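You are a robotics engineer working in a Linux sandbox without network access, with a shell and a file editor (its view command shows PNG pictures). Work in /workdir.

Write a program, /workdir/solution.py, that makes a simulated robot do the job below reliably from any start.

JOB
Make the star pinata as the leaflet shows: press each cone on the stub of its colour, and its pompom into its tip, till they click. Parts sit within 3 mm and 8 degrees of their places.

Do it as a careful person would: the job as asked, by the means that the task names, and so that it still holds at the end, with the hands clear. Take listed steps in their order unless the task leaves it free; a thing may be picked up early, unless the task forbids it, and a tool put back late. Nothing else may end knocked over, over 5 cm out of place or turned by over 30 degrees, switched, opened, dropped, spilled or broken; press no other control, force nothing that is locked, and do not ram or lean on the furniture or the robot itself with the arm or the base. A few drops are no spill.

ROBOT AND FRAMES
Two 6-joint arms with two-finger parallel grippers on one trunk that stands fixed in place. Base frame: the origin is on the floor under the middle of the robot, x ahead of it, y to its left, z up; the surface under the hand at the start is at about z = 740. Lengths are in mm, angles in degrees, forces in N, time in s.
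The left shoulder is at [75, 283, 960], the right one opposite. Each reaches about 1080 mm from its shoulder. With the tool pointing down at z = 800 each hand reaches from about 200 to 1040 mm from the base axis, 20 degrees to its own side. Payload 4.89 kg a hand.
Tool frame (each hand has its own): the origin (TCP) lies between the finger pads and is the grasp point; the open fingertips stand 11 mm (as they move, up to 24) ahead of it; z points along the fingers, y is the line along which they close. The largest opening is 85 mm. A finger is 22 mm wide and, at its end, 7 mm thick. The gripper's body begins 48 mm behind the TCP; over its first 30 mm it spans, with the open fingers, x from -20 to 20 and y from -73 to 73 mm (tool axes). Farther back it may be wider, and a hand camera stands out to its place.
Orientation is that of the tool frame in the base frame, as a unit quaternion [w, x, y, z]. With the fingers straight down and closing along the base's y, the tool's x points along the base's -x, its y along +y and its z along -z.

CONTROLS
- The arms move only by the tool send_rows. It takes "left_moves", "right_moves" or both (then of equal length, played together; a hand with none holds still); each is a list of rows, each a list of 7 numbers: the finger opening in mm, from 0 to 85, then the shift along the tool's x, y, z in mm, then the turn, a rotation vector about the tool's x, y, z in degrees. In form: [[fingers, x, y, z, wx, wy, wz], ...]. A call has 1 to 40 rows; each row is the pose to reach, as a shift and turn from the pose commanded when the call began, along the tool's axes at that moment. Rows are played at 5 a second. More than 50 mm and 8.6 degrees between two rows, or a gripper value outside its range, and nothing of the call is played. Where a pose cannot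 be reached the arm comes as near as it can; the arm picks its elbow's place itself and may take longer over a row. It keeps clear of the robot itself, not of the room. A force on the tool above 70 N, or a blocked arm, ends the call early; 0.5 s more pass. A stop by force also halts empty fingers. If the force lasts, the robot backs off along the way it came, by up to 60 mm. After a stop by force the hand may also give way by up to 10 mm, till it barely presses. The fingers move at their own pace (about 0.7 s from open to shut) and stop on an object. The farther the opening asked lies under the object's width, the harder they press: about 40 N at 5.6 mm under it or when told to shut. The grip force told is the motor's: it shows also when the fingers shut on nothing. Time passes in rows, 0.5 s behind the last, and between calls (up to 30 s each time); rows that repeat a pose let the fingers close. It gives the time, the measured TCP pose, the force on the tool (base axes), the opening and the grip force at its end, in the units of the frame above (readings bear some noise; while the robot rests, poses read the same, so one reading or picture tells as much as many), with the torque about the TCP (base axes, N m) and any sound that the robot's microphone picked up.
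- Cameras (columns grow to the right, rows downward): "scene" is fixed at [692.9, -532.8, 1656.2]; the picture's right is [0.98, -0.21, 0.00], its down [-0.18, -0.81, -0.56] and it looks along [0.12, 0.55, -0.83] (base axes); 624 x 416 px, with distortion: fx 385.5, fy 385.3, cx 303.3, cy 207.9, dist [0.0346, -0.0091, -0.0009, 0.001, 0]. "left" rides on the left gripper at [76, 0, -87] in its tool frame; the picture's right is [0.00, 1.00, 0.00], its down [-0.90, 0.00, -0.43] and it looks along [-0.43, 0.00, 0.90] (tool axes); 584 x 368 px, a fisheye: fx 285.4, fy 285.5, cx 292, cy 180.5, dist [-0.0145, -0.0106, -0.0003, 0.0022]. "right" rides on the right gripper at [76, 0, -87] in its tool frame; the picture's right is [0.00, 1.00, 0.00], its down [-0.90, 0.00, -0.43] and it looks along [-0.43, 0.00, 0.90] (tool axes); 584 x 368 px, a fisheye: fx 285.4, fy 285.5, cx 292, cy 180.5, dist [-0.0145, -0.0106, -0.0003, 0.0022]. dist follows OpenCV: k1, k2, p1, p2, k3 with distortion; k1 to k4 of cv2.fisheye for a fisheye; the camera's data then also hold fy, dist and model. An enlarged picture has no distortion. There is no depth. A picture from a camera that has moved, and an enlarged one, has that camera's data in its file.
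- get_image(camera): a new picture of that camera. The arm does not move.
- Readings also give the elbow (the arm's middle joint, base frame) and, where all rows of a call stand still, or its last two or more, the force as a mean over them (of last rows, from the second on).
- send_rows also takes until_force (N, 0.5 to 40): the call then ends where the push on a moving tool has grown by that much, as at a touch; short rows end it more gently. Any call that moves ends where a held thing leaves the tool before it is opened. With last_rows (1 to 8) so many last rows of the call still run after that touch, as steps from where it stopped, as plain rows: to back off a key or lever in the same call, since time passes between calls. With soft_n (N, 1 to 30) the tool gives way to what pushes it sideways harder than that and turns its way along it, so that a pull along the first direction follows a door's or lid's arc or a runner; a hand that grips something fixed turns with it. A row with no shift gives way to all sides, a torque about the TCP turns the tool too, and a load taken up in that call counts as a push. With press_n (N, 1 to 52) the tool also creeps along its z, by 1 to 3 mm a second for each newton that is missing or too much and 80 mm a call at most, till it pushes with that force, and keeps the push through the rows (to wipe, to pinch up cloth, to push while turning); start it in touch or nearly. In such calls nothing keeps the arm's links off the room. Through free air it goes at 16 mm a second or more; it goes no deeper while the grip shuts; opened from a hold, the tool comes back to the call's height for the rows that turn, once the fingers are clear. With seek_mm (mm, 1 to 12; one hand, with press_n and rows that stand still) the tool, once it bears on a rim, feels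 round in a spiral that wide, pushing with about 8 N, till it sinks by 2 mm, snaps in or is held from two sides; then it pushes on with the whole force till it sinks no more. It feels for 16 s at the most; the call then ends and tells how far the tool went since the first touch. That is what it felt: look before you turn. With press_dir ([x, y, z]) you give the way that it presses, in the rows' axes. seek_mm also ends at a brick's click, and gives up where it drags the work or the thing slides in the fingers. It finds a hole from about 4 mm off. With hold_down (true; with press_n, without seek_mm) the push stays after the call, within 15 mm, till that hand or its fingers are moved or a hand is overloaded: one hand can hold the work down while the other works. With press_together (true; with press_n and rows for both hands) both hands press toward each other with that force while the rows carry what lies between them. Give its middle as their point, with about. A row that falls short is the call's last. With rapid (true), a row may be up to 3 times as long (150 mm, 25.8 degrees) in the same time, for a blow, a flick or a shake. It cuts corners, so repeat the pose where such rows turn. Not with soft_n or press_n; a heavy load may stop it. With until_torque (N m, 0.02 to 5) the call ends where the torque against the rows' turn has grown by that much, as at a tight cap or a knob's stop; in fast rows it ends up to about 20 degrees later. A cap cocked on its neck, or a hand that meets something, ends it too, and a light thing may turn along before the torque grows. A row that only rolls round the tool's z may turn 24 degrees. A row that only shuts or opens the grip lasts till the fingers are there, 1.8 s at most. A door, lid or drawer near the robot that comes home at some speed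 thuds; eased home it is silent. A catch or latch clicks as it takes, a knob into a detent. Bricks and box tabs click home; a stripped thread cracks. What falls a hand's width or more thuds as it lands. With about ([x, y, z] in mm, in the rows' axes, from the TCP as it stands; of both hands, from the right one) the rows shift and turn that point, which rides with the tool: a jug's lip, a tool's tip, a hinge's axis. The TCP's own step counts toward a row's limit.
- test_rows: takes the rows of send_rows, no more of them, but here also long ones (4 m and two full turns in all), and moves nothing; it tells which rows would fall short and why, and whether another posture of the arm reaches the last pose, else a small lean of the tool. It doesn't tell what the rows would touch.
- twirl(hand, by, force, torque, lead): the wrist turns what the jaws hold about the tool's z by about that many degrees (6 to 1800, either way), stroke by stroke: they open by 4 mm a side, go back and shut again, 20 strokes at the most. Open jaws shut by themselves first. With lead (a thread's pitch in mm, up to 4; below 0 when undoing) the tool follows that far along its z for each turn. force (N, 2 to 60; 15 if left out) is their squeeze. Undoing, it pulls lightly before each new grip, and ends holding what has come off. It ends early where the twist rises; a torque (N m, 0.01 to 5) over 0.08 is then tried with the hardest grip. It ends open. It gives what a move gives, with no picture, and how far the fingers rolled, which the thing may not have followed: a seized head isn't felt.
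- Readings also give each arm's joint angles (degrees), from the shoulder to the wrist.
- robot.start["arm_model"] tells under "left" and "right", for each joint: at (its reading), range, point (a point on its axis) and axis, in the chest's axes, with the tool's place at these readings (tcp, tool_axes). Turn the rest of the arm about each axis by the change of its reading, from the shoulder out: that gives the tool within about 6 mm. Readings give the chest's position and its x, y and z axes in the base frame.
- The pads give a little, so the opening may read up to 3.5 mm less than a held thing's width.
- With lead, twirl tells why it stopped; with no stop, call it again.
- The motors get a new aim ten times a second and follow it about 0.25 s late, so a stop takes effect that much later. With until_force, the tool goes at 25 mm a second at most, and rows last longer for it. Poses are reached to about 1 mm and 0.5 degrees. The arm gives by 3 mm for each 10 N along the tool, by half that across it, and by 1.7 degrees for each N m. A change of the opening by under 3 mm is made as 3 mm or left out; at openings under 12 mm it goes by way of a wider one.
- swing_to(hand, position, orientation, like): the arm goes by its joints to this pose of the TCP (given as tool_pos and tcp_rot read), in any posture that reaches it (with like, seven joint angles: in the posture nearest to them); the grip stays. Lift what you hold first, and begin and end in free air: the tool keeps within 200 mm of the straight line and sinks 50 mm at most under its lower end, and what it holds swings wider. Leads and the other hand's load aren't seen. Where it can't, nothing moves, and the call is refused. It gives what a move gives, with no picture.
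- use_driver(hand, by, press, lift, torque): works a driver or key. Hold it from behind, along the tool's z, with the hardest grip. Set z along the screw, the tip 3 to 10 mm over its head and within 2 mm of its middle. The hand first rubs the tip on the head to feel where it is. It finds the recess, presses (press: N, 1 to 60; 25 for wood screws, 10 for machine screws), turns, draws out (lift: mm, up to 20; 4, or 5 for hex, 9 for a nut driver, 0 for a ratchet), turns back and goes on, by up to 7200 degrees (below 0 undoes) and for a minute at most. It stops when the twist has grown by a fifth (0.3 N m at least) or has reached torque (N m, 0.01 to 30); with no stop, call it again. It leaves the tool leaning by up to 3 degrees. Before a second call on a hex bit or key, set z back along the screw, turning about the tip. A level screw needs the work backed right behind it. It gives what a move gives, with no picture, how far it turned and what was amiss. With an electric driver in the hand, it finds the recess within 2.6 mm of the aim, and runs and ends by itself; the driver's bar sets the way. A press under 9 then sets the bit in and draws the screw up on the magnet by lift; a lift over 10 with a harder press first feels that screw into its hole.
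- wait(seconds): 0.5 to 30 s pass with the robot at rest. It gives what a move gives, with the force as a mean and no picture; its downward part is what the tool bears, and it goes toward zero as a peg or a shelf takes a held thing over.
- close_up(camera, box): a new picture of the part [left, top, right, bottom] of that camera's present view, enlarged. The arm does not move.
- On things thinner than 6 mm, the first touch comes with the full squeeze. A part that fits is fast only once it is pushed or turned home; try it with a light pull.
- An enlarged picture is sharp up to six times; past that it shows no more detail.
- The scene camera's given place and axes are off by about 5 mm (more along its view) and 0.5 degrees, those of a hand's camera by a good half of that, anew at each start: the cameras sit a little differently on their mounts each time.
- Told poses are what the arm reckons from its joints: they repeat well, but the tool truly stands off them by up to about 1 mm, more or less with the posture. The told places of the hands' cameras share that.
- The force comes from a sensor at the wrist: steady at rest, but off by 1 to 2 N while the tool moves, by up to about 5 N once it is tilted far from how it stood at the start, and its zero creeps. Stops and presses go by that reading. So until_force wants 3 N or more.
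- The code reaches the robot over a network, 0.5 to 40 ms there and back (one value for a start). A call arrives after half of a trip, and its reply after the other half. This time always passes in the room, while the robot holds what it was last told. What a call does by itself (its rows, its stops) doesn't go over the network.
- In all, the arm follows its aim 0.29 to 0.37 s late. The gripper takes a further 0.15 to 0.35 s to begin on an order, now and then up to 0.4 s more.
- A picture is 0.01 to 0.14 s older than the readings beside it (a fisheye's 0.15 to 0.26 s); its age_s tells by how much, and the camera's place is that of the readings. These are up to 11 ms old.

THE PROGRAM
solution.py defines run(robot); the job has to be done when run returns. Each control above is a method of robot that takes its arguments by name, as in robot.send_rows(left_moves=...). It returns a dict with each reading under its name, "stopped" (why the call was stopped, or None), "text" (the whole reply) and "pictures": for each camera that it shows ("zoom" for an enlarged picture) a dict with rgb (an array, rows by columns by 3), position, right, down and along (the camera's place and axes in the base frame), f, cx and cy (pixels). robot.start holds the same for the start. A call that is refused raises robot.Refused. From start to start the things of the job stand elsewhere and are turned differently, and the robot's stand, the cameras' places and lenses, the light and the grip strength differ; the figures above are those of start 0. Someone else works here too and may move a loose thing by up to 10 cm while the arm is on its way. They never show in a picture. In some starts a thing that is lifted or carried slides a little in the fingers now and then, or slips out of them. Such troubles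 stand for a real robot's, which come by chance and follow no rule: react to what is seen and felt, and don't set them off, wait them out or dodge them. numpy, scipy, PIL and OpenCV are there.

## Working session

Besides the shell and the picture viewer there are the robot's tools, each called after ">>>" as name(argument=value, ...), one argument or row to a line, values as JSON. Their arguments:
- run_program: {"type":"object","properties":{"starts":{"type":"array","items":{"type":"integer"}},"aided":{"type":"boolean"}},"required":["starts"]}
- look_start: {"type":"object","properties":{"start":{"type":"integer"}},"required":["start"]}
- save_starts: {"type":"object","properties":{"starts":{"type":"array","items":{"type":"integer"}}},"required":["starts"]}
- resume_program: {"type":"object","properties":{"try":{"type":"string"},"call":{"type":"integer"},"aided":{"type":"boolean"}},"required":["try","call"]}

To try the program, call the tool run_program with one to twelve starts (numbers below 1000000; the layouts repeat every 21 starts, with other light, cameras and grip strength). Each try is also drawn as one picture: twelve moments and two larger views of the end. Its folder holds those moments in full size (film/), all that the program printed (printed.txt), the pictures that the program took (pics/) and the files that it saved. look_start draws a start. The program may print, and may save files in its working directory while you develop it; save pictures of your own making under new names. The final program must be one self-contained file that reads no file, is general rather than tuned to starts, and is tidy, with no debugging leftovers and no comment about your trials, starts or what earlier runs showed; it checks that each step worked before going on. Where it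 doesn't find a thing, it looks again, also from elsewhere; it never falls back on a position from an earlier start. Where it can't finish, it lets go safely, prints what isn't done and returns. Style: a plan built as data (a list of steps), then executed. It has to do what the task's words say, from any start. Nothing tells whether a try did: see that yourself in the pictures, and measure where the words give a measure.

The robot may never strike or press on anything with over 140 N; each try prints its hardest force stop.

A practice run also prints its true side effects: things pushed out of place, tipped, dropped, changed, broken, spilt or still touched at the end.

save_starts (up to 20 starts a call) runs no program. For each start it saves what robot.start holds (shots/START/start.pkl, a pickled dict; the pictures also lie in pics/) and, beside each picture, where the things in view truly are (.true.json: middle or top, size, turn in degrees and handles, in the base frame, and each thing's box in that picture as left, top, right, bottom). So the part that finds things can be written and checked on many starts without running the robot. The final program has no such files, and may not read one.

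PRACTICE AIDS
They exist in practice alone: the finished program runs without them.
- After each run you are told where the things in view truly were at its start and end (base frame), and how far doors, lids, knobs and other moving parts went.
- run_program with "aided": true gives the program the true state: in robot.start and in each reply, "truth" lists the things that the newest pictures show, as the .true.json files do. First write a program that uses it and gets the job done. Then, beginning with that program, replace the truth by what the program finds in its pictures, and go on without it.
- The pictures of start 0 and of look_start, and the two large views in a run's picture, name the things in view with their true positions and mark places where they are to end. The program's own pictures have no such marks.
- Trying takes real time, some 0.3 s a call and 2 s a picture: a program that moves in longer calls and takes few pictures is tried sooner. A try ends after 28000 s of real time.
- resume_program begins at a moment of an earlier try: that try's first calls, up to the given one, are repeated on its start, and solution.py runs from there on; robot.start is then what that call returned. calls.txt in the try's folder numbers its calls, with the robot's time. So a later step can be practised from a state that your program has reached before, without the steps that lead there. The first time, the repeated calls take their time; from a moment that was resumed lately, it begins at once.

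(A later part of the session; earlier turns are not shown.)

```bash
cd /workdir; cat src/50_plan.py
```

```text
# ------------------------------------------------------------------ planning

class World:
    """What is known of the things on the table. A part is named (kind, colour)."""

    def __init__(self):
        self.pot, self.fitted, self.loose = None, [], {}
        self.boards, self.leaflet, self.table = {}, None, None
        self.height = TABLE + POT_HEIGHT  # of the pot's middle
        self.failed = []  # tool poses of grasps that were blocked or came up empty

    def upright(self, pot):
        """The pot's pose as it stands on the table."""
        return pot_pose(pot.p[0], pot.p[1], azimuth_of(pot.R[:, 0]), self.height)

    def seat(self, part):
        """The pose of a part that is home."""
        return self.pot.times(stub_pose(part[1], SEAT[part[0]]))

    def joint(self, part):
        """Where a part first meets what takes it."""
        seat = self.seat(part)
        return seat.p + seat.z * (OVERLAP["cone"] if part[0] == "cone" else -BALL_FLAT)

    def inland(self, point):
        """How far a point lies inside the table's edge."""
        return cv2.pointPolygonTest(self.table, (float(point[0]), float(point[1])), True)

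    def solids(self, skip=(), hands=(), floor=TABLE):
        solids = Solids(floor)
        if self.pot and "pot" not in skip:
            solids.add_pot(self.pot, [part for part in self.fitted if part not in skip])
        for part, pose in self.loose.items():
            if part not in skip:
                solids.add_part(part[0], pose)
        for kind, pose in self.boards.items():
            side, thickness = BOARDS[kind]
            solids.boxes.append((pose.backed(thickness / 2), np.array([side, side, thickness]) / 2))
        if self.leaflet:
            solids.boxes.append(self.leaflet)
        for hand in hands:
            solids.balls += list(hand.bulk())
        return solids

    def covers(self):
        """Convex bodies that stand in the way of a look for loose parts."""
        bodies = [points * 1.06 for points, _ in pot_pieces(self.fitted)]
        bodies += [sphere(100) * (POT_RADIUS + 5), revolve([(-POT_HEIGHT, POT_RADIUS + 2), (-50.0, 25.0)])]
        bodies = [self.pot.apply(points) for points in bodies]
        if self.leaflet:
            pose, half = self.leaflet
            bodies.append(pose.apply(list(itertools.product(*zip(-half, half)))))
        return bodies


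def within_reach(arm, pose):
    """The pose, drawn towards the arm's base as far as it takes to reach it."""
    inward = unit((arm.base - pose.p) * [1, 1, 0])
    return next((pose.shifted(inward * by) for by in range(0, 301, 20) if arm.reaches(pose.shifted(inward * by))), None)


def rest_pose(hand):
    return Pose(np.array([500.0, 400.0 * hand.arm.side, 1100.0]), frame(-UP, heading(180)))


def room_at(hand, solids, poses, gap, least=0.0):
    """The least clearance of hand and arm at the poses, or the first one under least; -inf out of reach."""
    room = math.inf
    for pose in poses:
        room = min(room, solids.clearance(hand.balls(pose, gap)) if hand.arm.reaches(pose) else -math.inf)
        if room < least:
            break
    return room


def find_route(hand, goal, opening, solids):
    """Poses to pass on a clear way to the goal, the goal included; None if there is none."""
    start, gaps = hand.pose, {round(hand.gap), round(opening)}

    def room(pose, gaps):
        if not hand.arm.reaches(pose, 4.0):
            return -math.inf
        return min(solids.clearance(hand.balls(pose, each, hand.load)) for each in gaps)

    # Near its ends a way may be as tight as they are.
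    ends = [(pose.p, max(min(tight - 1.5, 0.6 * tight), -30)) for pose, tight in ((start, room(start, gaps)), (goal, room(goal, [opening])))]
    known = {}

    def clear(a, b):
        if (id(a), id(b)) not in known:
            at, count = hand.arm.path(a, b, 20.0, 8.0)
            known[id(a), id(b)] = all(room(pose, gaps) > min(15, *(tight + 0.12 * norm(pose.p - p) for p, tight in ends))
                                      for pose in map(at, np.linspace(0, 1, count + 1)[1:]))
        return known[id(a), id(b)]

    def raised(pose, height):
        return pose if pose.p[2] > height - 20 else within_reach(hand.arm, Pose(np.r_[pose.p[:2], height], pose.R))

    def rows(route):
        return sum(5 + hand.arm.path(a, b, 42.0, 7.5)[1] for a, b in zip([start] + route, route))

    def way_out(pose):
        ways = [-pose.z, UP] + [heading(azimuth, 25) for azimuth in range(0, 360, 45)]
        return pose.shifted(70 * max(ways, key=lambda way: sum(min(room(pose.shifted(by * way), gaps), by) / by for by in (10, 30, 70))))

    if clear(start, goal):
        return [goal]
    routes, rest = [], rest_pose(hand)
    leave, arrive = way_out(start), way_out(goal)
    for height in (900, 960, 1020, 1080, 1140):
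        up, down = raised(start, height), raised(goal, height)
        routes += [[up], [down], [up, down], [leave, down], [up, arrive], [up, rest, down],
                   [leave, raised(leave, height), down], [leave, raised(leave, height), raised(arrive, height), arrive]]
    routes = [[pose for pose, before in zip(route, [start] + route) if pose is not before and pose is not goal] + [goal]
              for route in routes + [[leave], [arrive], [leave, arrive]] if all(route)]
    return next((route for route in sorted(routes, key=rows) if all(map(clear, [start] + route, route))), None)


def viewpoints(hand, target, wishes, solids, rolls=(0, 45, -45, 90, -90, 135, -135)):
    """Tool poses, best first, for a look at the target; wishes are (cost, direction, distance)."""
    now, toward = hand.pose, unit((hand.arm.base - target) * [1, 1, 0]) - 0.5 * UP
    options = []
    for cost, direction, distance in wishes:
        hindrance = max(0.0, 16 - solids.distance(target + np.outer(np.arange(40, distance, 10), direction)).min()) / 8
        for roll in rolls:
            pose = hand.aim(target, direction, distance, spin(direction * roll) @ toward)
            if hand.arm.reaches(pose):
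                effort = abs(hand.arm.roll(pose) - hand.arm.roll(now)) + angle(pose.z, now.z) + norm(pose.p - now.p) / 6
                options.append((cost + hindrance + effort / 250, pose))
    ranked = (pose for _, pose in sorted(options, key=lambda option: option[0]))
    return (pose for pose in ranked if room_at(hand, solids, [pose], hand.gap) > 20)


def load_pose(tool, pose):
    """A part's pose in the tool frame, with its free roll set so that its x faces the hand."""
    held = tool.inverse().times(pose)
    return Pose(held.p, frame(held.z, -UP - [0.01, 0, 0]))


def pinched_width(kind, load):
    """The width at which the pads meet a part that has this pose in the tool frame."""
    if kind == "pompom":
        return 2 * BALL
    pad = np.array(list(itertools.product(np.linspace(-11, 11, 23), [load.p[1]], fingertip(40) - np.arange(38))))
    x, y, s = load.inverse().apply(pad).T
    return 2 * math.sqrt(max(0.0, (np.interp(s, *zip(*CONE), left=0.0, right=0.0) ** 2 - x * x - y * y).max()))


def setting_pose(world, part, load, hand, helper, opening, near=None):
    """(cost, tool pose with the load at its seat) that leaves room and lets both cameras see; or None."""
    kind, seat, joint = part[0], world.seat(part), world.joint(part)
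    solids, eye = world.solids(hands=[helper]), helper.pose.times(helper.mount).p
    sight = joint + seat.z * (80 if kind == "cone" else 20) + np.outer(np.arange(8, 140, 4.0), unit(eye - joint))
    options, best = [], None
    for turn in range(-180, 180, 10):
        tool = Pose(seat.p, seat.R @ spin([0, 0, turn])).times(load.inverse())
        if tool.z[2] < -0.05 and hand.arm.reaches(tool):
            joints, own = hand.arm.joints(tool), unit(tool.times(hand.mount).p - joint)
            apart = angle(own, eye - joint)
            cost = angle(tool.z, -UP) / 120 + abs(joints[5]) / 400 + abs(joints[4] - 90) / 150
            cost += max(0, 55 - min(apart, 180 - apart)) / 25 + (kind == "pompom") * max(0, 55 - angle(own, seat.z)) / 25
            options.append((cost + (norm(spin_of(near.R.T @ tool.R)) / 25 if near else 0), tool))
    for cost, tool in sorted(options, key=lambda option: option[0]):
        if best and cost > best[0]:
            break
        outside = tool.shifted(seat.z * (OVERLAP[kind] + STANDOFF))
        room = room_at(hand, solids, [tool.shifted(-2 * seat.z), outside, tool.backed(25), tool.backed(50)], opening, least=2.5)
        if room > 2.5:
            skin = outside.apply(hand_balls(opening)[::3, :3])
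            cost += max(0, 6 - room) / 10 + max(0, 8 - np.linalg.norm(skin[:, None] - sight, axis=2).min()) / 6
            best = (cost, tool) if not best or cost < best[0] else best
    return best


Grasp = namedtuple("Grasp", "cost tool opening width direct")


def grasp_options(kind, pose):
    """Ways to pinch a part across its axis: (cost, tool pose, opening, width at the pads, the way's name)."""
    axis, down = pose.z, frame(pose.z, -UP)[:, 0]
    upright = angle(axis, UP) < 25
    rolls = range(-180, 180, 15) if upright else (0, 10, -10, 20, -20, 32, -32, 45, -45)
    # A spot is (place on the axis, its way ahead of the tool's origin, its way off the pads' middle, cost).
    if kind == "cone":
        leans, easiest = ((28, 36, 45, 60), 36) if upright else ((50, 60, 68, 76, 85, 95, 105, 120), 76)
        spots = ((14, 10, 0, 0.0), (15, 16, 0, 0.15), (24, 17, 0, 0.7), (38, 19, 0, 1.1), (52, 20, 0, 1.5))
        twists, margins = (0, 180), ((7.0, 0.0), (4.0, 0.5))
    else:
        leans, easiest = ((0, 14, 28), 28) if upright else ((40, 53, 66, 80, 95, 110), 66)
        spots = ((0, 18, 0, 0.0), (0, 20, 0, 0.4), (0, 20, 4.5, 1.0), (0, 20, -4.5, 1.0), (0, 21.5, 0, 2.5))
        twists = (180, 0) if upright else (180, 160, -160, 135, -135, 110, -110, 90, -90, 65, -65, 30, -30, 0)
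        margins = ((5.0, 0.0), (3.0, 0.5))
    for lean, roll in itertools.product(leans, rolls):
        side, c, s = spin(axis * roll) @ down, math.cos(math.radians(lean)), math.sin(math.radians(lean))
        plain = frame(side * s - axis * c, axis * s + side * c)
        tilt = angle(plain[:, 2], -UP)
        for twist in twists if tilt < 60 else ():
            axes = plain @ spin([0, 0, twist])
            cost = abs(lean - easiest) / 60 + tilt / 100 + min(abs(wrap(twist - twists[0])) / 50, 0.6)
            cost += 0 if upright else abs(roll) / 50
            for (place, ahead, off, spot_cost), (margin, tight_cost) in itertools.product(spots, margins):
                width = 2 * (cone_radius(place - 11) if kind == "cone" else BALL)
                tool = Pose(pose.p + axis * place - axes @ [off, 0, ahead], axes)
                yield cost + spot_cost + tight_cost, tool, width + 2 * margin, width, (lean, twist, place, ahead, off)


def choose_grasp(world, part, pose, hand, helper=None, steady=False):
    """The best clear grasp; it is direct if the part can be set on from it while the helper looks on."""
    solids, itself = world.solids(skip=[part], hands=[hand.rig.other(hand)]), Solids(-math.inf)
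    itself.add_part(part[0], pose)
    now, settings, options, best = hand.pose, {}, [], None
    for cost, tool, *rest in grasp_options(part[0], pose):
        turn = angle(tool.z, now.z) + angle(tool.R[:, 0], now.R[:, 0])
        cost += sum(1.5 for other in world.failed if norm(other.p - tool.p) < 12 and abs(other.R[:, 1] @ tool.R[:, 1]) > 0.9)
        options.append((cost + turn / (60 if steady else 900), tool, *rest))
    for cost, tool, opening, width, way in sorted(options, key=lambda option: option[0]):
        if best and cost > best.cost:
            break
        fingers = placed(hand_balls(opening), tool)
        if solids.clearance(fingers[fingers[:, 3] == 0]) < 1.5 or itself.clearance(fingers) < 1.5:
            continue
        poses = [tool.backed(by) for by in (0, 12, 30, APPROACH)]
        room = min(room_at(hand, solids, poses, opening), room_at(hand, solids, [tool, tool.shifted(LIFT * UP)], width - 2),
                   itself.clearance(placed(hand_balls(width), tool)) + 4)
        if room < 1.5:
            continue
        cost += 0.3 * max(0, 4 - room) + 0.1 * max(0, 7 - room_at(hand, solids, poses[:1], opening))
        if helper and way not in settings and (not best or cost < best.cost):
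            settings[way] = setting_pose(world, part, load_pose(tool, pose), hand, helper, width + RELEASE)
        cost += 0 if not helper else settings[way][0] if settings.get(way) else 3.0
        if not best or cost < best.cost:
            best = Grasp(cost, tool, opening, width, bool(settings.get(way)))
    return best


def landing_poses(world, hand, worker):
    """Tool poses, best first, that lay the held part on a free spot in the worker's easy reach."""
    (kind, _), load = hand.load
    around, solids = world.solids(floor=-math.inf), world.solids(hands=[hand.rig.other(hand)])
    spots = np.array(list(itertools.product(np.arange(640, 960, 20.0), np.arange(-600, 601, 20.0), [TABLE + 15])))
    free = around.distance(spots) - (60 if kind == "cone" else 28)
    far = np.linalg.norm((spots - worker.arm.base)[:, :2], axis=1)
    off = worker.arm.side * (spots[:, 1] - world.pot.p[1])
    inland = np.array([world.inland(spot) for spot in spots])
    costs = (np.maximum(0, 40 - free) / 20 + np.maximum(0, far - 780) / 50 + np.maximum(0, 230 - off) / 40
             + np.maximum(0, 120 - inland) / 30 + np.linalg.norm(spots - hand.pose.p, axis=1) / 500)
    rests = [(-11.0, 46.0), (90.0, 0.0)] if kind == "cone" else [(24.0, 0.0), (0.0, 0.0), (-20.0, 0.0), (60.0, 0.0)]
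    options = []
    for index in [i for i in np.argsort(costs) if free[i] > 12 and inland[i] > 70][:6]:
        home = azimuth_of(worker.arm.base - spots[index]) + (0 if kind == "cone" else 180)
        for (order, (rise, middle)), azimuth, roll in itertools.product(enumerate(rests), range(-180, 180, 30), range(-90, 91, 15)):
            axis = heading(home + azimuth, rise)
            pose = Pose(spots[index] - axis * middle, frame(axis, UP + 1e-2 * heading(home + azimuth + 180)) @ spin([0, 0, roll]))
            lowest = placed(part_balls(kind), pose)
            tool = pose.shifted(UP * (TABLE + 1.0 - (lowest[:, 2] - lowest[:, 3]).min())).times(load.inverse())
            if angle(tool.z, -UP) < 55:
                options.append((costs[index] + 0.6 * order + angle(tool.z, -UP) / 60 + max(0, abs(azimuth) - 60) / 90, tool))
    ranked = (tool for _, tool in sorted(options, key=lambda option: option[0]))
    return (tool for tool in ranked
            if room_at(hand, solids, [tool, tool.backed(APPROACH), tool.shifted(LIFT * UP)], hand.gap + RELEASE) > 1.5)


def choose_station(world, kind, hands):
    """Where the pot serves best: in both hands' reach and away from the parts of this kind."""
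    pot = world.pot.p
    others, leaflet = world.solids(skip=["pot"], floor=-math.inf), Solids(-math.inf)
    leaflet.boxes = [world.leaflet] if world.leaflet else []
    waiting = np.array([pose.p + pose.z * 40 * (kind == "cone") for part, pose in world.loose.items() if part[0] == kind] or [pot + 999])

    def room(points):
        return np.minimum(others.distance(points - UP * (POT_HEIGHT - 5)) - POT_RADIUS, others.distance(points) - 90)

    spots = np.array(list(itertools.product(np.arange(660, 860, 10.0), np.arange(-200, 201, 10.0), [pot[2]])))
    apart = np.linalg.norm((spots[:, None] - waiting)[..., :2], axis=2).min(1)
    costs = (np.maximum(0, 250 - apart) + 1.2 * np.abs(spots[:, 0] - 750) + 0.15 * np.linalg.norm(spots - pot, axis=1)
             + 2 * np.maximum(0, 35 - room(spots)) + 3 * np.maximum(0, 220 - leaflet.distance(spots + 60 * UP)))
    for spot in spots[np.argsort(costs)]:
        above = Pose(np.r_[spot[:2], pot[2] + 215], frame(-UP, heading(180)))
        way = room(np.linspace(pot, spot, 12))
        if (way[-1] > 10 and way.min() > min(6, way[0] - 1) and world.inland(spot) > POT_RADIUS + 25
                and all(hand.arm.reaches(above) for hand in hands)):
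            return spot
    return None


def pot_grip(world, azimuth, tilt=0.0):
    """(tool pose, width, way down) for a hold on the top stub or its cone; the camera faces the azimuth."""
    capped = ("cone", TOP) in world.fitted
    height, width, way = (SEAT["cone"] + 27, 2 * cone_radius(27), 70.0) if capped else (FLANGE[1][0] + 1.5, 2 * PLUG[0][1], 40.0)
    z = heading(azimuth + 180, tilt - 90)
    tips = world.pot.p + UP * (height + 11 * math.sin(math.radians(tilt)))
    return Pose(tips - z * fingertip(width), frame(z, heading(azimuth))), width, way


def pot_path(pot, place, turn, tool):
    """Tool poses that slide the held pot to a place and turn it by so many degrees."""
    count = max(2, math.ceil(max(norm(place - pot.p) / 18, abs(turn) / 7.5)))
    grip = pot.inverse().times(tool)
    return [slid(pot, np.r_[(place - pot.p)[:2], turn] * t).times(grip) for t in eased(count)]


def follows(arm, poses):
    """Whether the arm reaches all poses without its last joint passing its stop."""
    return all(map(arm.reaches, poses)) and np.abs(np.diff([arm.roll(pose) for pose in poses])).max(initial=0) < 60


def backing_pose(world, part, helper, worker):
    """The tool pose at which the shut fingers touch the end of the spike opposite the part's; or None."""
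    colour = RING[(RING.index(part[1]) + 3) % 6]
    length = max([PLUG[-1][0]] + [SEAT[kind] + OUTER_END[kind] for kind in SEAT if (kind, colour) in world.fitted])
    end, solids = world.pot.times(stub_pose(colour, length + fingertip(0))), world.solids(hands=[worker])
    poses = [helper.arm.rolled(end.p, -end.z, roll) for roll in range(-150, 151, 15)]
    poses.sort(key=lambda pose: abs(helper.arm.roll(pose) - helper.arm.roll(helper.pose)))
    return next((pose for pose in poses if helper.arm.reaches(pose.backed(-PUSH_STEP * PUSH_STEPS))
                 and room_at(helper, solids, [pose.backed(by) for by in (12, CLEAR)], 0) > 9), None)


def watching_wishes(part, side):
    """From where the helper best sees a part being set on by the hand of this side."""
    azimuth, rise = (225, 25) if part[1] == TOP else (SERVING + 90, 38)
    return [(abs(aside) / 60 + higher / 40 + (distance - 260) / 200, heading(side * (azimuth + aside), rise + higher), distance)
            for aside in (0, 15, -15, 30) for higher in (0, 12) for distance in (260, 310)]


def finding_wishes(kind, pose, arm):
    """From where a loose part is best seen: from well above, and a cone from its side."""
    home, nearest = azimuth_of(arm.base - pose.p), 250 if kind == "cone" else 200
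    return [(abs(aside) / 150 + abs(rise - 58) / 60 + farther / 150 + (kind == "cone") * abs(heading(home + aside, rise) @ pose.z),
             heading(home + aside, rise), nearest + farther)
            for aside in range(-90, 91, 30) for rise in (58, 75) for farther in (0, 70, 150)]
```

```bash
cd /workdir; sed -n 1,300p src/60_work.py
```

```text
# ------------------------------------------------------------------ the work

def name_of(part):
    return f"the {part[1]} {part[0]}"


def middle_of(part, pose):
    return pose.p + pose.z * CONE[-1][0] / 2 * (part[0] == "cone")


def misfit(pose, seat, along=0.0):
    """How far a point on a part's axis lies beside its seat's axis, how far out the part is, and its lean."""
    return (norm(seat.inverse().apply(pose.p + along * pose.z)[:2]), float((pose.p - seat.p) @ seat.z), angle(pose.z, seat.z))


class Maker:
    """Carries out the plan's steps. A step raises Trouble unless it is seen or felt to have worked."""

    def __init__(self, robot):
        self.rig, self.world = Rig(robot), World()
        self.hands = list(self.rig.hands.values())
        self.overview = []  # the pictures of the last survey
        self.holder, self.spot = None, None  # the hand that holds the pot, the pot's place for the work
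        self.lookout, self.watched = None, None  # from where the helper last watched a joint, and that joint

    # -------------------------------------------------------------- moving about

    def solids_for(self, hand):
        return self.world.solids(hands=[self.rig.other(hand)])

    def go(self, hand, goal, opening=None, settle=1):
        """Takes a clear way to the goal; tells whether there was one."""
        route = find_route(hand, goal, hand.gap if opening is None else opening, self.solids_for(hand))
        if route:
            hand.opening = hand.opening if opening is None else opening
            if not hand.move(*route, settle=settle):
                raise Trouble(f"the {hand.side} hand was stopped on its way")
        return bool(route)

    def travel(self, hand, goal, opening=None, settle=1):
        """Goes to the goal, if need be after the other hand has made way."""
        if self.go(hand, goal, opening, settle):
            return
        other = self.rig.other(hand)
        if other is self.holder or other.load or not self.go(other, rest_pose(other)) or not self.go(hand, goal, opening, settle):
            raise Trouble(f"the {hand.side} hand finds no clear way")

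    def park(self, hand):
        """Takes the hand out of the way, unless it is."""
        self.let_go(hand)
        if hand.pose.p[1] * hand.arm.side < 330 or hand.pose.p[2] < 1050:
            self.travel(hand, rest_pose(hand), settle=0)

    def view_from(self, hand, target, wishes, **options):
        """Goes to the best place from which the camera sees the target; tells whether there was one."""
        places = viewpoints(hand, target, wishes, self.solids_for(hand), **options)
        return any(self.go(hand, pose, VIEWING, settle=2) for pose in itertools.islice(places, 6))

    # -------------------------------------------------------------- looking

    def survey(self):
        """Finds everything on the table, from further places too as long as something is missing."""
        self.overview = []
        for places in SURVEYS:
            for hand in self.hands:
                self.park(self.rig.other(hand))
                for x, y in places:
                    pose = Pose(np.array([x, y * hand.arm.side, 1150.0]), frame(heading(0, -86), heading(180)))
                    if self.go(hand, within_reach(hand.arm, pose), 85.0, settle=2):
                        self.overview.append(hand.look())
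            if self.notice() and len(self.world.loose) + len(self.world.fitted) == len(PARTS):
                return
        if not self.notice():
            raise Trouble("the pot is not in sight")

    def notice(self):
        """Reads the survey's pictures; tells whether they show the pot."""
        world = self.world
        pot = find_pot(self.overview, world.fitted, world.height)
        if pot is None:
            return False
        world.pot = pot
        world.leaflet = world.leaflet or find_leaflet(self.overview)
        world.table = find_table(self.overview) if world.table is None else world.table
        views = [view.without(world.covers()) for view in self.overview]
        found = {part: find_part(views, *part) for part in PARTS if part not in world.fitted}
        world.loose = {part: pose for part, (score, pose) in found.items() if score > 0.4}
        for kind in BOARDS:
            places = [pose.p for part, pose in world.loose.items() if part[0] == kind]
            near = world.boards[kind].p if kind in world.boards else np.median(places, axis=0) if places else None
            board = None if near is None else find_board(views, kind, near)
            if board:
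                world.boards[kind] = board
        return world.table is not None

    def calibrate(self):
        """Learns how the hand cameras sit on their mounts, from views of the pot."""
        world, views = self.world, []
        for hand in self.hands:
            self.park(self.rig.other(hand))
            side, home = hand.arm.side, azimuth_of(hand.arm.base - world.pot.p)
            for aside, rise, distance, roll in CALIBRATION:
                wishes = [(farther / 50 + higher / 10, heading(home + side * aside, rise + higher), distance + farther)
                          for farther in (0, 50) for higher in (0, 12)]
                if self.view_from(hand, world.pot.p, wishes, rolls=(side * roll,)):
                    views.append(hand.look(world.pot.p + 12 * UP, 88))
        pot, errors = fit_cameras(views, world.pot)
        agreeing = [view.side for view in views if pot_likeness(view, pot, []) > 0.88]
        if len(agreeing) < len(views) or any(agreeing.count(hand.side) < 3 for hand in self.hands):
            raise Trouble("the views of the pot do not agree")
        for hand in self.hands:
            hand.mount_error = errors[hand.side]
        for view in self.overview:
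            view.correct(errors[view.side])
        world.height = pot.p[2]
        self.notice()
        world.pot = pot

    def locate_pot(self, hand):
        """Finds the pot anew from where the hand is."""
        world = self.world
        view = hand.look(world.pot.p + 15 * UP, 135 if world.fitted else 95)
        pot = world.upright(world.pot)
        pot = slid(pot, fit_outlines([view], [pot_pieces(world.fitted)], lambda x: [slid(pot, x)], [5, 5, 5], (7, 3, 1.5)).x)
        if pot_likeness(view, pot, world.fitted) < 0.6:
            view = hand.look()
            pot = find_pot([view], world.fitted, world.height)
            if pot is None or pot_likeness(view, pot, world.fitted) < 0.6:
                raise Trouble("the pot is not where it was")
        world.pot = pot

    def locate(self, part, views):
        """Finds a loose part and its neighbours in close views; gives the views that agree on it."""
        world = self.world
        kind, colour = part
        shape = OUTLINE["cone" if kind == "cone" else "ball"]
        score, pose = find_part(views, *part, prior=world.loose[part])
        if len(views) > 1 and (score < 0.5 or any((likeness([view], pose.apply(shape), colour) or 1) < 0.45 for view in views)):
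            return self.locate(part, views[-1:])
        if score < 0.5:
            return []
        world.loose[part] = pose
        for other, before in list(world.loose.items()):
            if other != part and norm(before.p - pose.p) < 260:
                score, now = find_part(views, *other, prior=before)
                if score > 0.6 and norm(now.p - before.p) < 140:
                    world.loose[other] = now
            now = world.loose[other]
            if other[0] == "pompom" and norm(now.p - pose.p) < 60:
                world.loose[other] = resting_pompom(views, other[1], now.p)
        return views

    def measure(self, part, pose, hand):
        """Where a part at its joint lies, and where its seat is, by both cameras; the first is None if it isn't there."""
        world, (kind, colour) = self.world, part
        target = (world.joint(part) + middle_of(part, pose)) / 2
        views = [each.look(target, 80 if kind == "cone" else 45) for each in (hand, self.rig.other(hand))]
        if hand.load:
            pose = after_slip(views, part, pose, hand.pose)
        others = [each for each in world.fitted if each != part]
        pose, world.pot = fit_joint(views, part, pose, world.upright(world.pot), others)
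        if (likeness(views, pose.apply(OUTLINE[kind]), colour) or 0) < 0.4:
            return None
        return pose

    # -------------------------------------------------------------- the pot

    def hold(self, hand, azimuth):
        """Takes the pot by its top, with the camera towards the azimuth."""
        world = self.world
        tool, width, way = pot_grip(world, azimuth)
        if hand is self.holder:
            if angle(hand.pose.R[:, 0], tool.R[:, 0]) < 5:
                return
            self.holder = None
            hand.set_gap(width + 18)
            if not hand.move(tool, turn=20.0):
                raise Trouble("the hand was stopped at the pot")
        else:
            for _ in range(3):
                self.travel(hand, tool.shifted(way * UP), width + 18, settle=2)
                self.locate_pot(hand)
                tool = pot_grip(world, azimuth)[0]
                if norm((tool.p - hand.pose.p)[:2]) < 8:
                    break
            above = hand.pose
            if not hand.move(tool.shifted((way - 8) * UP), tool, step=5.0, until_force=7):
                hand.move(above)
                raise Trouble("the hand met something at the pot")
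        hand.set_gap(width - SQUEEZE if ("cone", TOP) in world.fitted else 0)
        self.holder = hand
        if not hand.grips or abs(hand.gap - width) > 4:
            raise Trouble("the fingers did not shut on the pot")

    def let_go(self, hand):
        if hand is self.holder:
            _, width, way = pot_grip(self.world, 0)
            hand.set_gap(width + 18)
            self.holder = None
            hand.move(hand.pose.shifted(way * UP), step=25.0, settle=0)

    def shift_pot(self, hand, place, turn, azimuths):
        """Slides the pot to a place and turns it; the hand takes it with its camera towards one of the azimuths."""
        world, other = self.world, self.rig.other(hand)
        yaw = azimuth_of(world.pot.R[:, 0]) + turn
        self.let_go(other)
        swept = Solids()
        for share in np.linspace(0, 1, 13):
            swept.add_pot(slid(world.pot, np.r_[(place - world.pot.p)[:2], turn] * share), world.fitted)
        swept.balls += [np.r_[p, 125.0] for p in np.linspace(world.pot.p, place, 3) + 200 * UP]
        if swept.clearance(other.balls(other.pose, other.gap)) < 15:
            self.park(other)
        for azimuth in azimuths:
            tool = pot_grip(world, azimuth)[0]
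            if follows(hand.arm, [tool] + pot_path(world.pot, place, turn, tool)):
                break
        else:
            raise Trouble("the pot is out of reach")
        self.hold(hand, azimuth)
        turn += wrap(yaw - turn - azimuth_of(world.pot.R[:, 0]))
        grip, path = hand.pose.inverse().times(world.pot), pot_path(world.pot, place, turn, hand.pose)
        middle = len(path) // 2 if abs(turn) > 140 else 0  # a call's rows stay under half a turn
        done = hand.play(path[:middle]) and hand.play(path[middle:] + path[-1:] * 2)
        world.pot = world.upright(hand.pose.times(grip))
        if not done:
            raise Trouble("the pot would not move")
        self.locate_pot(hand)
        if norm((world.pot.p - place)[:2]) > 12 or abs(wrap(azimuth_of(world.pot.R[:, 0]) - yaw)) > 8:
            raise Trouble("the pot did not follow the hand")

    def station(self, kind):
        """Slides the pot to where both hands can work at it, clear of the parts of this kind."""
        world = self.world
        self.spot = choose_station(world, kind, self.hands)
        if self.spot is None:
            raise Trouble("there is no free place for the pot")
        if norm((self.spot - world.pot.p)[:2]) > 15:
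            sides = [pose.p[1] - world.pot.p[1] for part, pose in world.loose.items() if part[0] == kind]
            hands = self.hands[::-1] if sum(sides) > 0 else self.hands
            hand = next((hand for hand in hands if hand.arm.reaches(pot_grip(world, 180)[0].shifted(80 * UP))), hands[0])
            across = azimuth_of(self.spot - world.pot.p) + 90  # the fingers close along the slide
            azimuths = sorted((across, across + 180), key=lambda azimuth: abs(wrap(azimuth - 180))) + [180]
            self.shift_pot(hand, self.spot, 0.0, azimuths)

    def present(self, part, hand):
        """The other hand turns the part's joint towards this hand, and gets ready to watch it."""
        world, helper, side = self.world, self.rig.other(hand), hand.arm.side
        self.let_go(hand)
        if self.spot is None or norm((self.spot - world.pot.p)[:2]) > 25:
            self.station(part[0])
        if part[1] != TOP:
            turn = wrap(side * SERVING + 60 * RING.index(part[1]) - azimuth_of(world.pot.R[:, 0]))
            azimuths = [180 - turn / 2 + aside for aside in (0, 30, -30, 60, -60, 90, -90)]
            if helper is self.holder:
                azimuths.insert(0, azimuth_of(helper.pose.R[:, 0]))
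            if abs(turn) > 6:
                self.shift_pot(helper, world.pot.p, turn, azimuths)
        self.let_go(helper)
        self.watch(part, hand)

    def watch(self, part, hand):
        """Takes the other hand to where its camera sees the part's joint from the side, unless it is there."""
        helper, joint, wishes = self.rig.other(hand), self.world.joint(part), watching_wishes(part, hand.arm.side)
        if self.lookout and norm(self.lookout.p - helper.pose.p) + norm(joint - self.watched) < 12:
            return
        if not self.view_from(helper, joint, wishes, rolls=(0, 45, -45)):
            if not hand.load:
                self.park(hand)
            if not self.view_from(helper, joint, wishes):
                raise Trouble("there is no place to watch from")
        self.lookout, self.watched = helper.pose, joint

    # -------------------------------------------------------------- the parts

    def look_for(self, part, hand, views):
        """Adds a picture from where the hand is to the views of a loose part, and finds it in them."""
        world = self.world
        close = hand.look(middle_of(part, world.loose[part]), 85 if part[0] == "cone" else 50)
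        views = self.locate(part, views[-2:] + [close.without(world.covers())])
        if not views and not self.locate(part, [hand.look().without(world.covers())]):
            raise Trouble(f"{name_of(part)} is not where it was")
        return views

    def approach(self, part, hand, helper):
        """Brings the hand before a loose part, looking till it is sure of it; gives the grasp, or None."""
        world, views, grasp = self.world, [], None
        for _ in range(6):
            pose = world.loose[part]
            if grasp and not self.go(hand, grasp.tool.backed(APPROACH), grasp.opening, settle=2):
                world.failed.append(grasp.tool)
                grasp = None
            if not grasp:
                wishes = [wish for wish in finding_wishes(part[0], pose, hand.arm)
                          if all(angle(wish[1], view.camera.p - pose.p) > 25 for view in views)]
                if not self.view_from(hand, middle_of(part, pose), wishes):
                    return None
            before, views = grasp, self.look_for(part, hand, views)
            grasp = choose_grasp(world, part, world.loose[part], hand, helper, steady=bool(before)) if views else None
```

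```bash
cd /workdir; sed -n 300,540p src/60_work.py; cat work/dev_tail.py
```

```text
            grasp = choose_grasp(world, part, world.loose[part], hand, helper, steady=bool(before)) if views else None
            if len(views) > 1:
                if grasp is None:
                    return None
                ready = grasp.tool.backed(APPROACH)
                if norm(ready.p - hand.pose.p) < 30 and norm(spin_of(ready.R.T @ hand.pose.R)) < 25:
                    self.travel(hand, ready, grasp.opening, settle=0)
                    return grasp
        raise Trouble(f"the views of {name_of(part)} do not agree")

    def take(self, part, hand, grasp):
        """Goes in, shuts the fingers on the part and lifts it."""
        world, ready = self.world, hand.pose
        hand.move(grasp.tool, step=5.0, until_force=5)
        if norm(hand.pose.p - grasp.tool.p) < 2.5:
            load = load_pose(hand.pose, world.loose[part])
            hand.set_gap(pinched_width(part[0], load) - SQUEEZE)
            if hand.grips and hand.gap - hand.opening < SQUEEZE + 3:
                hand.load = (part, load)
                del world.loose[part]
                hand.move(hand.pose.shifted(LIFT * UP), step=14.0, settle=0)
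                return self.check_load(hand)
            hand.set_gap(max(grasp.opening, hand.gap + 6))
        world.failed.append(grasp.tool)
        hand.move(ready, step=15.0)
        raise Trouble(f"the fingers did not get round {name_of(part)}")

    def check_load(self, hand):
        """Makes sure that the hand still has its load; a grip that has slackened is taken up."""
        if not hand.grips:
            hand.set_gap(hand.gap - SQUEEZE)
        if not hand.grips:
            part, hand.load = hand.load[0], None
            raise Trouble(f"{name_of(part)} slipped out of the fingers")

    def release(self, hand):
        """Lets go of the load and backs off; gives the pose at which it was left."""
        pose, hand.load = hand.pose.times(hand.load[1]), None
        hand.set_gap(hand.gap + RELEASE + 1)
        hand.move(hand.pose.backed(APPROACH), step=14.0, settle=0)
        return pose

    def put_down(self, hand, worker):
        """Lays the held part on a free spot where the worker can take it well."""
        world, part = self.world, hand.load[0]
        for tool in itertools.islice(landing_poses(world, hand, worker), 6):
            if self.go(hand, tool.shifted(25 * UP)):
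                self.check_load(hand)
                hand.move(tool.shifted(-5 * UP), step=3.0, settle=0, until_force=4)
                world.loose[part] = self.release(hand)
                return
        raise Trouble(f"there is no place to put {name_of(part)} down")

    def fetch(self, part, hand):
        """Takes the part so that it can be set on; one that lies badly is first laid elsewhere."""
        world, helper = self.world, self.rig.other(hand)
        for _ in range(4):
            grasp = self.approach(part, hand, helper)
            if grasp:
                self.take(part, hand, grasp)
                if grasp.direct:
                    return
                self.put_down(hand, hand)
            else:
                self.free(part, hand)
                self.present(part, hand)
        raise Trouble(f"{name_of(part)} can't be taken well")

    def free(self, part, worker):
        """Gets a part that the worker can't take into the open, or else one of its neighbours out of the way."""
        world, helper = self.world, self.rig.other(worker)
        self.park(helper)

        def apart(other):
            return norm(middle_of(other, world.loose[other]) - middle_of(part, world.loose[part]))

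        near = [other for other in sorted(world.loose, key=apart) if apart(other) < 130]
        for other, hand in itertools.product(near[:4], (worker, helper)):
            if choose_grasp(world, other, world.loose[other], hand):
                self.park(self.rig.other(hand))
                grasp = self.approach(other, hand, None)
                if grasp:
                    self.take(other, hand, grasp)
                    return self.put_down(hand, worker)
        self.spot = None
        raise Trouble(f"{name_of(part)} is out of the fingers' reach")

    def line_up(self, part, hand):
        """Brings the held part before its joint, correcting by both cameras; gives the tool's pose for its seat."""
        world, helper, kind = self.world, self.rig.other(hand), part[0]
        lead, near, tolerance = (0.0, STANDOFF, 3.0) if kind == "cone" else (-PEG_END, 5.0, 1.0)
        setting, aligned = None, False
        for standoff in [STANDOFF] + [near] * 6:
            setting = setting_pose(world, part, hand.load[1], hand, helper, hand.gap + RELEASE + 1, setting and hand.pose)
            if setting is None:
                raise Trouble(f"{name_of(part)} lies badly in the fingers")
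            goal = setting[1].shifted(world.seat(part).z * (OVERLAP[kind] + standoff))
            if aligned:
                hand.move(goal, step=4.0, turn=3.0)
                return setting[1]
            self.travel(hand, goal, settle=2)
            self.check_load(hand)
            pose = self.measure(part, hand.pose.times(hand.load[1]), hand)
            if pose is None:
                raise Trouble(f"{name_of(part)} is not seen in the fingers")
            hand.load = (part, load_pose(hand.pose, pose))
            beside, out, lean = misfit(pose, world.seat(part), lead)
            aligned = beside < tolerance and lean < 4 and abs(out - OVERLAP[kind] - near) < 4
        raise Trouble(f"{name_of(part)} does not line up")

    def set_on(self, part, hand):
        """Slides the held part on, presses it till it clicks, and only then lets go of it."""
        world = self.world
        for _ in range(3):
            self.watch(part, hand)
            tool = self.line_up(part, hand)
            before, clicks = hand.pose, self.rig.clicks
            hand.move(tool, step=2.5, until_force=5)
            pose = self.measure(part, hand.pose.times(hand.load[1]), hand)
            if self.rig.clicks == clicks and pose and misfit(pose, world.seat(part))[1] < 6:
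                self.press(part, hand)
            if self.rig.clicks > clicks:
                world.fitted.append(part)
                self.release(hand)
                return
            hand.move(before, step=4.0)
        raise Trouble(f"{name_of(part)} does not click")

    def press(self, part, hand):
        """Pushes the held part in small steps till it clicks; the other hand pushes on the far side of the pot."""
        rig, helper = self.rig, self.rig.other(hand)
        axis = self.world.seat(part).z
        ways = {hand: -axis}
        if part[1] != TOP:
            tool = backing_pose(self.world, part, helper, hand)
            if tool is None:
                raise Trouble("there is no room behind the pot")
            self.travel(helper, tool.backed(8), 0.0, settle=0)
            helper.move(tool.backed(-1), step=2.0, until_force=3)
            ways[helper] = tool.z
        clicks, rest, steps = rig.clicks, hand.force, 0
        while rig.clicks == clicks and steps < PUSH_STEPS and (hand.force - rest) @ axis < PUSH_LIMIT:
            rig.nudge(ways, PUSH_STEP)
            steps += 1
        rig.nudge(ways, -PUSH_STEP * (steps - 0.5))
        if helper in ways:
            helper.move(helper.pose.backed(CLEAR), step=20.0, settle=0)

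    def check(self, part, hand):
        """Makes sure by eye that a part that has clicked sits at its place."""
        world, (kind, colour) = self.world, part
        for again in (False, True):
            middle = middle_of(part, world.seat(part))
            if again and not self.view_from(hand, middle, finding_wishes(kind, world.seat(part), hand.arm)):
                break
            view = hand.look(middle, 110 if kind == "cone" else 60)
            others = [each for each in world.fitted if each != part]
            pose, pot = fit_joint([view], part, world.seat(part), world.upright(world.pot), others)
            beside, out, lean = misfit(pose, pot.times(stub_pose(colour, SEAT[kind])))
            seen = (likeness([view], pose.apply(OUTLINE[kind]), colour) or 0) > 0.55
            if seen and math.hypot(beside, out) < 3 and (kind == "pompom" or lean < 8):
                world.pot = world.upright(pot)
                return
        if not seen:
            world.fitted.remove(part)
        raise Trouble(f"{name_of(part)} is not seen at its place")

    def fit(self, kind, colour):
        """Puts one part on and presses it till it clicks."""
        world, part = self.world, (kind, colour)
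        if part not in world.fitted + list(world.loose):
            raise Trouble(f"{name_of(part)} is not in sight")
        hand = self.hands[bool(world.loose.get(part, world.pot).p[1] < world.pot.p[1])]
        if part not in world.fitted:
            self.present(part, hand)
            self.fetch(part, hand)
            self.set_on(part, hand)
        self.check(part, hand)

    def inspect(self):
        """Looks once more at the finished star."""
        world, missing = self.world, set(PARTS)
        for hand in self.hands:
            self.park(self.rig.other(hand))
            home = azimuth_of(hand.arm.base - world.pot.p)
            wishes = [(abs(rise - 62) / 20 + distance / 200, heading(home, rise), distance) for rise in (62, 50) for distance in (400, 340)]
            if self.view_from(hand, world.pot.p + 40 * UP, wishes, rolls=(0,)):
                self.locate_pot(hand)
                view = hand.look(world.pot.p + 40 * UP, 200)
                missing -= {part for part in PARTS if (likeness([view], world.seat(part).apply(OUTLINE[part[0]]), part[1]) or 0) > 0.3}
        if missing:
            raise Trouble(" and ".join(map(name_of, sorted(missing))) + " can't be seen on the star")

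    # -------------------------------------------------------------- after trouble

    def clear_hands(self):
        """Leaves both hands empty and out of the way."""
        for hand in self.hands:
            if hand.load and not hand.grips:
                hand.load = None
            if hand.load:
                self.put_down(hand, hand)
        for hand in sorted(self.hands, key=lambda hand: hand is self.holder):
            self.park(hand)

    def recover(self):
        self.clear_hands()
        self.survey()


def carry_out(maker, step):
    """Tries a step, after trouble again with a fresh look; tells whether it worked."""
    name, *arguments = step
    for attempt in range(ATTEMPTS):
        try:
            if attempt:
                maker.recover()
            getattr(maker, name)(*arguments)
            return True
        except Trouble as trouble:
            print(f"{' '.join(step)}: {trouble}")
    return False


def run(robot):
    maker = Maker(robot)
    left = list(itertools.dropwhile(lambda step: carry_out(maker, step), PLAN))
    try:
        maker.clear_hands()
    except Trouble as trouble:
        print(f"The hands are not clear: {trouble}")
    print("Not done: " + ", ".join(" ".join(step) for step in left) if left else "The star pinata is finished.")


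# ================================================================== development wrapper (not part of the program)
import base64, pickle, time, traceback, zlib
np.set_printoptions(precision=1, suppress=True, linewidth=200)
DEV = dict(n=0, depth=0, replies=[], truth={}, maker=None)
RESUME = None
STEPS = None


def plain(x):
    if isinstance(x, Pose): return ("__pose", x.p, x.R)
    if isinstance(x, dict): return {k: plain(v) for k, v in x.items()}
    if isinstance(x, (list, tuple)): return type(x)(plain(v) for v in x) if type(x) in (list, tuple) else [plain(v) for v in x]
    return x


def unplain(x):
    if isinstance(x, tuple) and len(x) == 3 and isinstance(x[0], str) and x[0] == "__pose": return Pose(x[1], x[2])
    if isinstance(x, dict): return {k: unplain(v) for k, v in x.items()}
    if type(x) in (list, tuple): return type(x)(unplain(v) for v in x)
    return x


def snapshot(m):
    return plain(dict(world=dict(vars(m.world)), holder=m.holder and m.holder.side, clicks=m.rig.clicks,
                      maker={k: v for k, v in vars(m).items() if k not in ("rig", "world", "hands", "overview", "holder")},
                      state={k: v for k, v in m.rig.state.items() if k not in ("pictures", "truth", "text")},
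                      hands={h.side: dict({k: v for k, v in vars(h).items() if k not in ("rig", "arm", "lens")},
                                          lens=dict(h.lens, rgb=h.lens["rgb"].shape)) for h in m.hands}))


def restore(robot, snap):
    snap = unplain(snap)
    for side, h in snap["hands"].items():
        h["lens"]["rgb"] = np.zeros(h["lens"]["rgb"], np.uint8)

    class Proxy:
        start = dict(snap["state"], pictures={s: h["lens"] for s, h in snap["hands"].items()})
        def __getattr__(self, name): return getattr(robot, name)
    m = Maker(Proxy())
    vars(m.world).update(snap["world"]); vars(m).update(snap["maker"]); m.rig.clicks = snap["clicks"]
    for side, h in snap["hands"].items(): vars(m.rig.hands[side]).update(h)
    m.holder = snap["holder"] and m.rig.hands[snap["holder"]]
    return m


def log(*a): print("  " * DEV["depth"] + " ".join(str(x) for x in a))


def brief(x):
    if isinstance(x, Grasp): return f"Grasp(cost {x.cost:.1f} {brief(x.tool)} open {x.opening:.0f} direct {x.direct})"
    if isinstance(x, Pose): return f"<{x.p} z az {azimuth_of(x.z):.1f} tilt {angle(x.z, UP):.1f} x az {azimuth_of(x.R[:, 0]):.1f}>"
    if isinstance(x, Hand): return x.side
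    if isinstance(x, View): return f"view{getattr(x, 'n', '')}"
    if isinstance(x, (list, tuple)): return "(" + ", ".join(brief(v) for v in x[:4]) + (", ..." if len(x) > 4 else "") + ")"
    if isinstance(x, (float, np.floating)): return f"{x:.2f}"
    return str(x)


_call = Rig.call
def call(self, name, **a):
    r = _call(self, name, **a)
    DEV["n"] += 1
    DEV["replies"].append((DEV["n"], name, a, {k: ({c: {q: w for q, w in p.items() if q != "rgb"} for c, p in v.items()} if k == "pictures" else v) for k, v in r.items()}))
    for t in r.get("truth", []): DEV["truth"][t["name"]] = (DEV["n"], t)
    if name == "send_rows":
      for side in [q for q in ("left", "right") if q + "_moves" in a]:
        rows = a[side + "_moves"]
        opts = {k: v for k, v in a.items() if not k.endswith("_moves") and k != "press_dir"}
        notes = [l for l in r["text"].splitlines() if not l.startswith(("clock", "left_", "right_", "chest", "left joints", "right joints"))]
        log(f"#{DEV['n']} t{r['clock']:.0f} {side[0].upper()} {len(rows)} rows {opts or ''} -> {np.array(r[side + '_tool_pos'])} F{np.array(r[side + '_force'])} gap {r[side + '_finger_gap']}/{r[side + '_gripper_force']:.0f} of {rows[-1][0]:.1f}", *[n[:150] for n in notes])
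    else:
        log(f"#{DEV['n']} {name} {a.get('camera', '')}")
    return r
Rig.call = call

_init = View.__init__
def init(self, *a):
    _init(self, *a); self.n = DEV["n"]
View.__init__ = init


def truth_of(name):
    n, t = DEV["truth"].get(name, (None, None))
    return "" if t is None else f"[truth #{n} {np.array(t['centre'])} tilt {t['tilt']} yaw {t['yaw']}]"


def traced(f, after=None, quiet=False):
    def g(*a, **k):
        if not quiet: log(f.__name__, *[brief(x) for x in a if not isinstance(x, Maker)]); DEV["depth"] += 1
        t = time.process_time()
        try: r = f(*a, **k)
        finally: DEV["depth"] -= not quiet
        if after: log("=", f.__name__, after(r, *a), f"({time.process_time() - t:.1f}s)")
        return r
    g.__name__ = f.__name__
    return g


def pot_line(r, m, *a):
    return f"{m.world.pot.p} yaw {wrap(azimuth_of(m.world.pot.R[:, 0]) - 120):.1f} " + truth_of("papered pinata pot")


def part_line(part, pose):
    return f"{part[1]} {part[0]} mid {pose.p + pose.z * (45.9 if part[0] == 'cone' else -7)} az {azimuth_of(pose.z):.0f} tilt {angle(pose.z, UP):.0f} " + truth_of(f"{part[1]} {part[0]}")


for _n in ("survey", "station", "present", "fetch", "take", "put_down", "free", "set_on", "press", "check", "watch", "hold", "recover", "inspect"):
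    setattr(Maker, _n, traced(getattr(Maker, _n)))
Maker.calibrate = traced(Maker.calibrate, lambda r, m: f"{m.world.height:.1f} " + " ".join(str(h.mount_error * [1, 1, 1, 10, 10, 10]) for h in m.hands))
Maker.notice = traced(Maker.notice, lambda r, m: "no pot" if not r else pot_line(r, m) + "".join("\n        " + part_line(*i) for i in m.world.loose.items())
                      + "".join(f"\n        {k} board {brief(b)} " + truth_of(k + " board") for k, b in m.world.boards.items())
                      + f"\n        leaflet {m.world.leaflet and brief(m.world.leaflet[0])}", True)
Maker.locate_pot = traced(Maker.locate_pot, pot_line, True)
Maker.locate = traced(Maker.locate, lambda r, m, part, views: f"{len(r)}/{len(views)} views " + part_line(part, m.world.loose[part])
                      + " like " + brief([likeness([v], m.world.loose[part].apply(OUTLINE["cone" if part[0] == "cone" else "ball"]), part[1]) for v in views]), True)
Maker.measure = traced(Maker.measure, lambda r, m, part, pose, hand: "unseen" if r is None else
                       f"in seat frame {m.world.seat(part).inverse().apply(r.p)} lean {angle(r.z, m.world.seat(part).z):.1f}"
                       + (f" peg {m.world.seat(part).inverse().apply(r.p - PEG_END * r.z)}" if part[0] == "pompom" else "")
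                       + f" moved {r.p - pose.p} {angle(r.z, pose.z):.1f} | " + part_line(part, r) + " | pot " + pot_line(r, m), True)
pot_likeness = traced(pot_likeness, lambda r, *a: brief(r), True)
choose_grasp = traced(choose_grasp, lambda r, w, part, pose, *a: brief(r) + ("" if r is None else " load " + brief(load_pose(r.tool, pose))), True)
_route = find_route
def find_route(*a):
    t = time.process_time(); r = _route(*a); t = time.process_time() - t
    if r is None or t > 1: log("= find_route", r and len(r), f"({t:.1f}s)")
    return r

_carry_out = carry_out
def carry_out(maker, step):
    index = PLAN.index(step)
    print(f"==== step {index} {step} after call {DEV['n']}")
    if not DEV.get("offline"):
        pickle.dump(dict(snapshot(maker), n=DEV["n"], index=index), open(f"state_{index:02d}.pkl", "wb"))
    return _carry_out(maker, step)


_run = run
def run(robot):
    global Maker
    first = 0
    if RESUME:
        snap = pickle.loads(zlib.decompress(base64.b64decode(RESUME)))
        maker, first, DEV["n"] = restore(robot, snap), snap["index"], snap["n"]
    else:
        maker = Maker(robot)
        for t in robot.start.get("truth", []): DEV["truth"][t["name"]] = (0, t)
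    DEV["maker"] = maker
    try:
        steps = PLAN[first:] if STEPS is None else [PLAN[i] for i in STEPS]
        left = list(itertools.dropwhile(lambda step: carry_out(maker, step), steps))
        if not DEV.get("offline"):
            index = PLAN.index(steps[-1]) + 1
            pickle.dump(dict(snapshot(maker), n=DEV["n"], index=index), open(f"state_{index:02d}.pkl", "wb"))
        if STEPS is None: maker.clear_hands()
        print("LEFT", left)
    except Exception:
        print(traceback.format_exc())
    finally:
        if not DEV.get("offline"): pickle.dump(DEV["replies"], open("replies.pkl", "wb"))


_fit_joint = fit_joint
def fit_joint(views, part, pose, pot, fitted):
    r = _fit_joint(views, part, pose, pot, fitted)
    if len(views) == 1: log("= fit_joint", brief(misfit(r[0], r[1].times(stub_pose(part[1], SEAT[part[0]])))), "pot moved", r[1].p - pot.p)
    log("  like", brief([likeness([v], r[0].apply(OUTLINE[part[0]]), part[1]) for v in views]))
    return r
```

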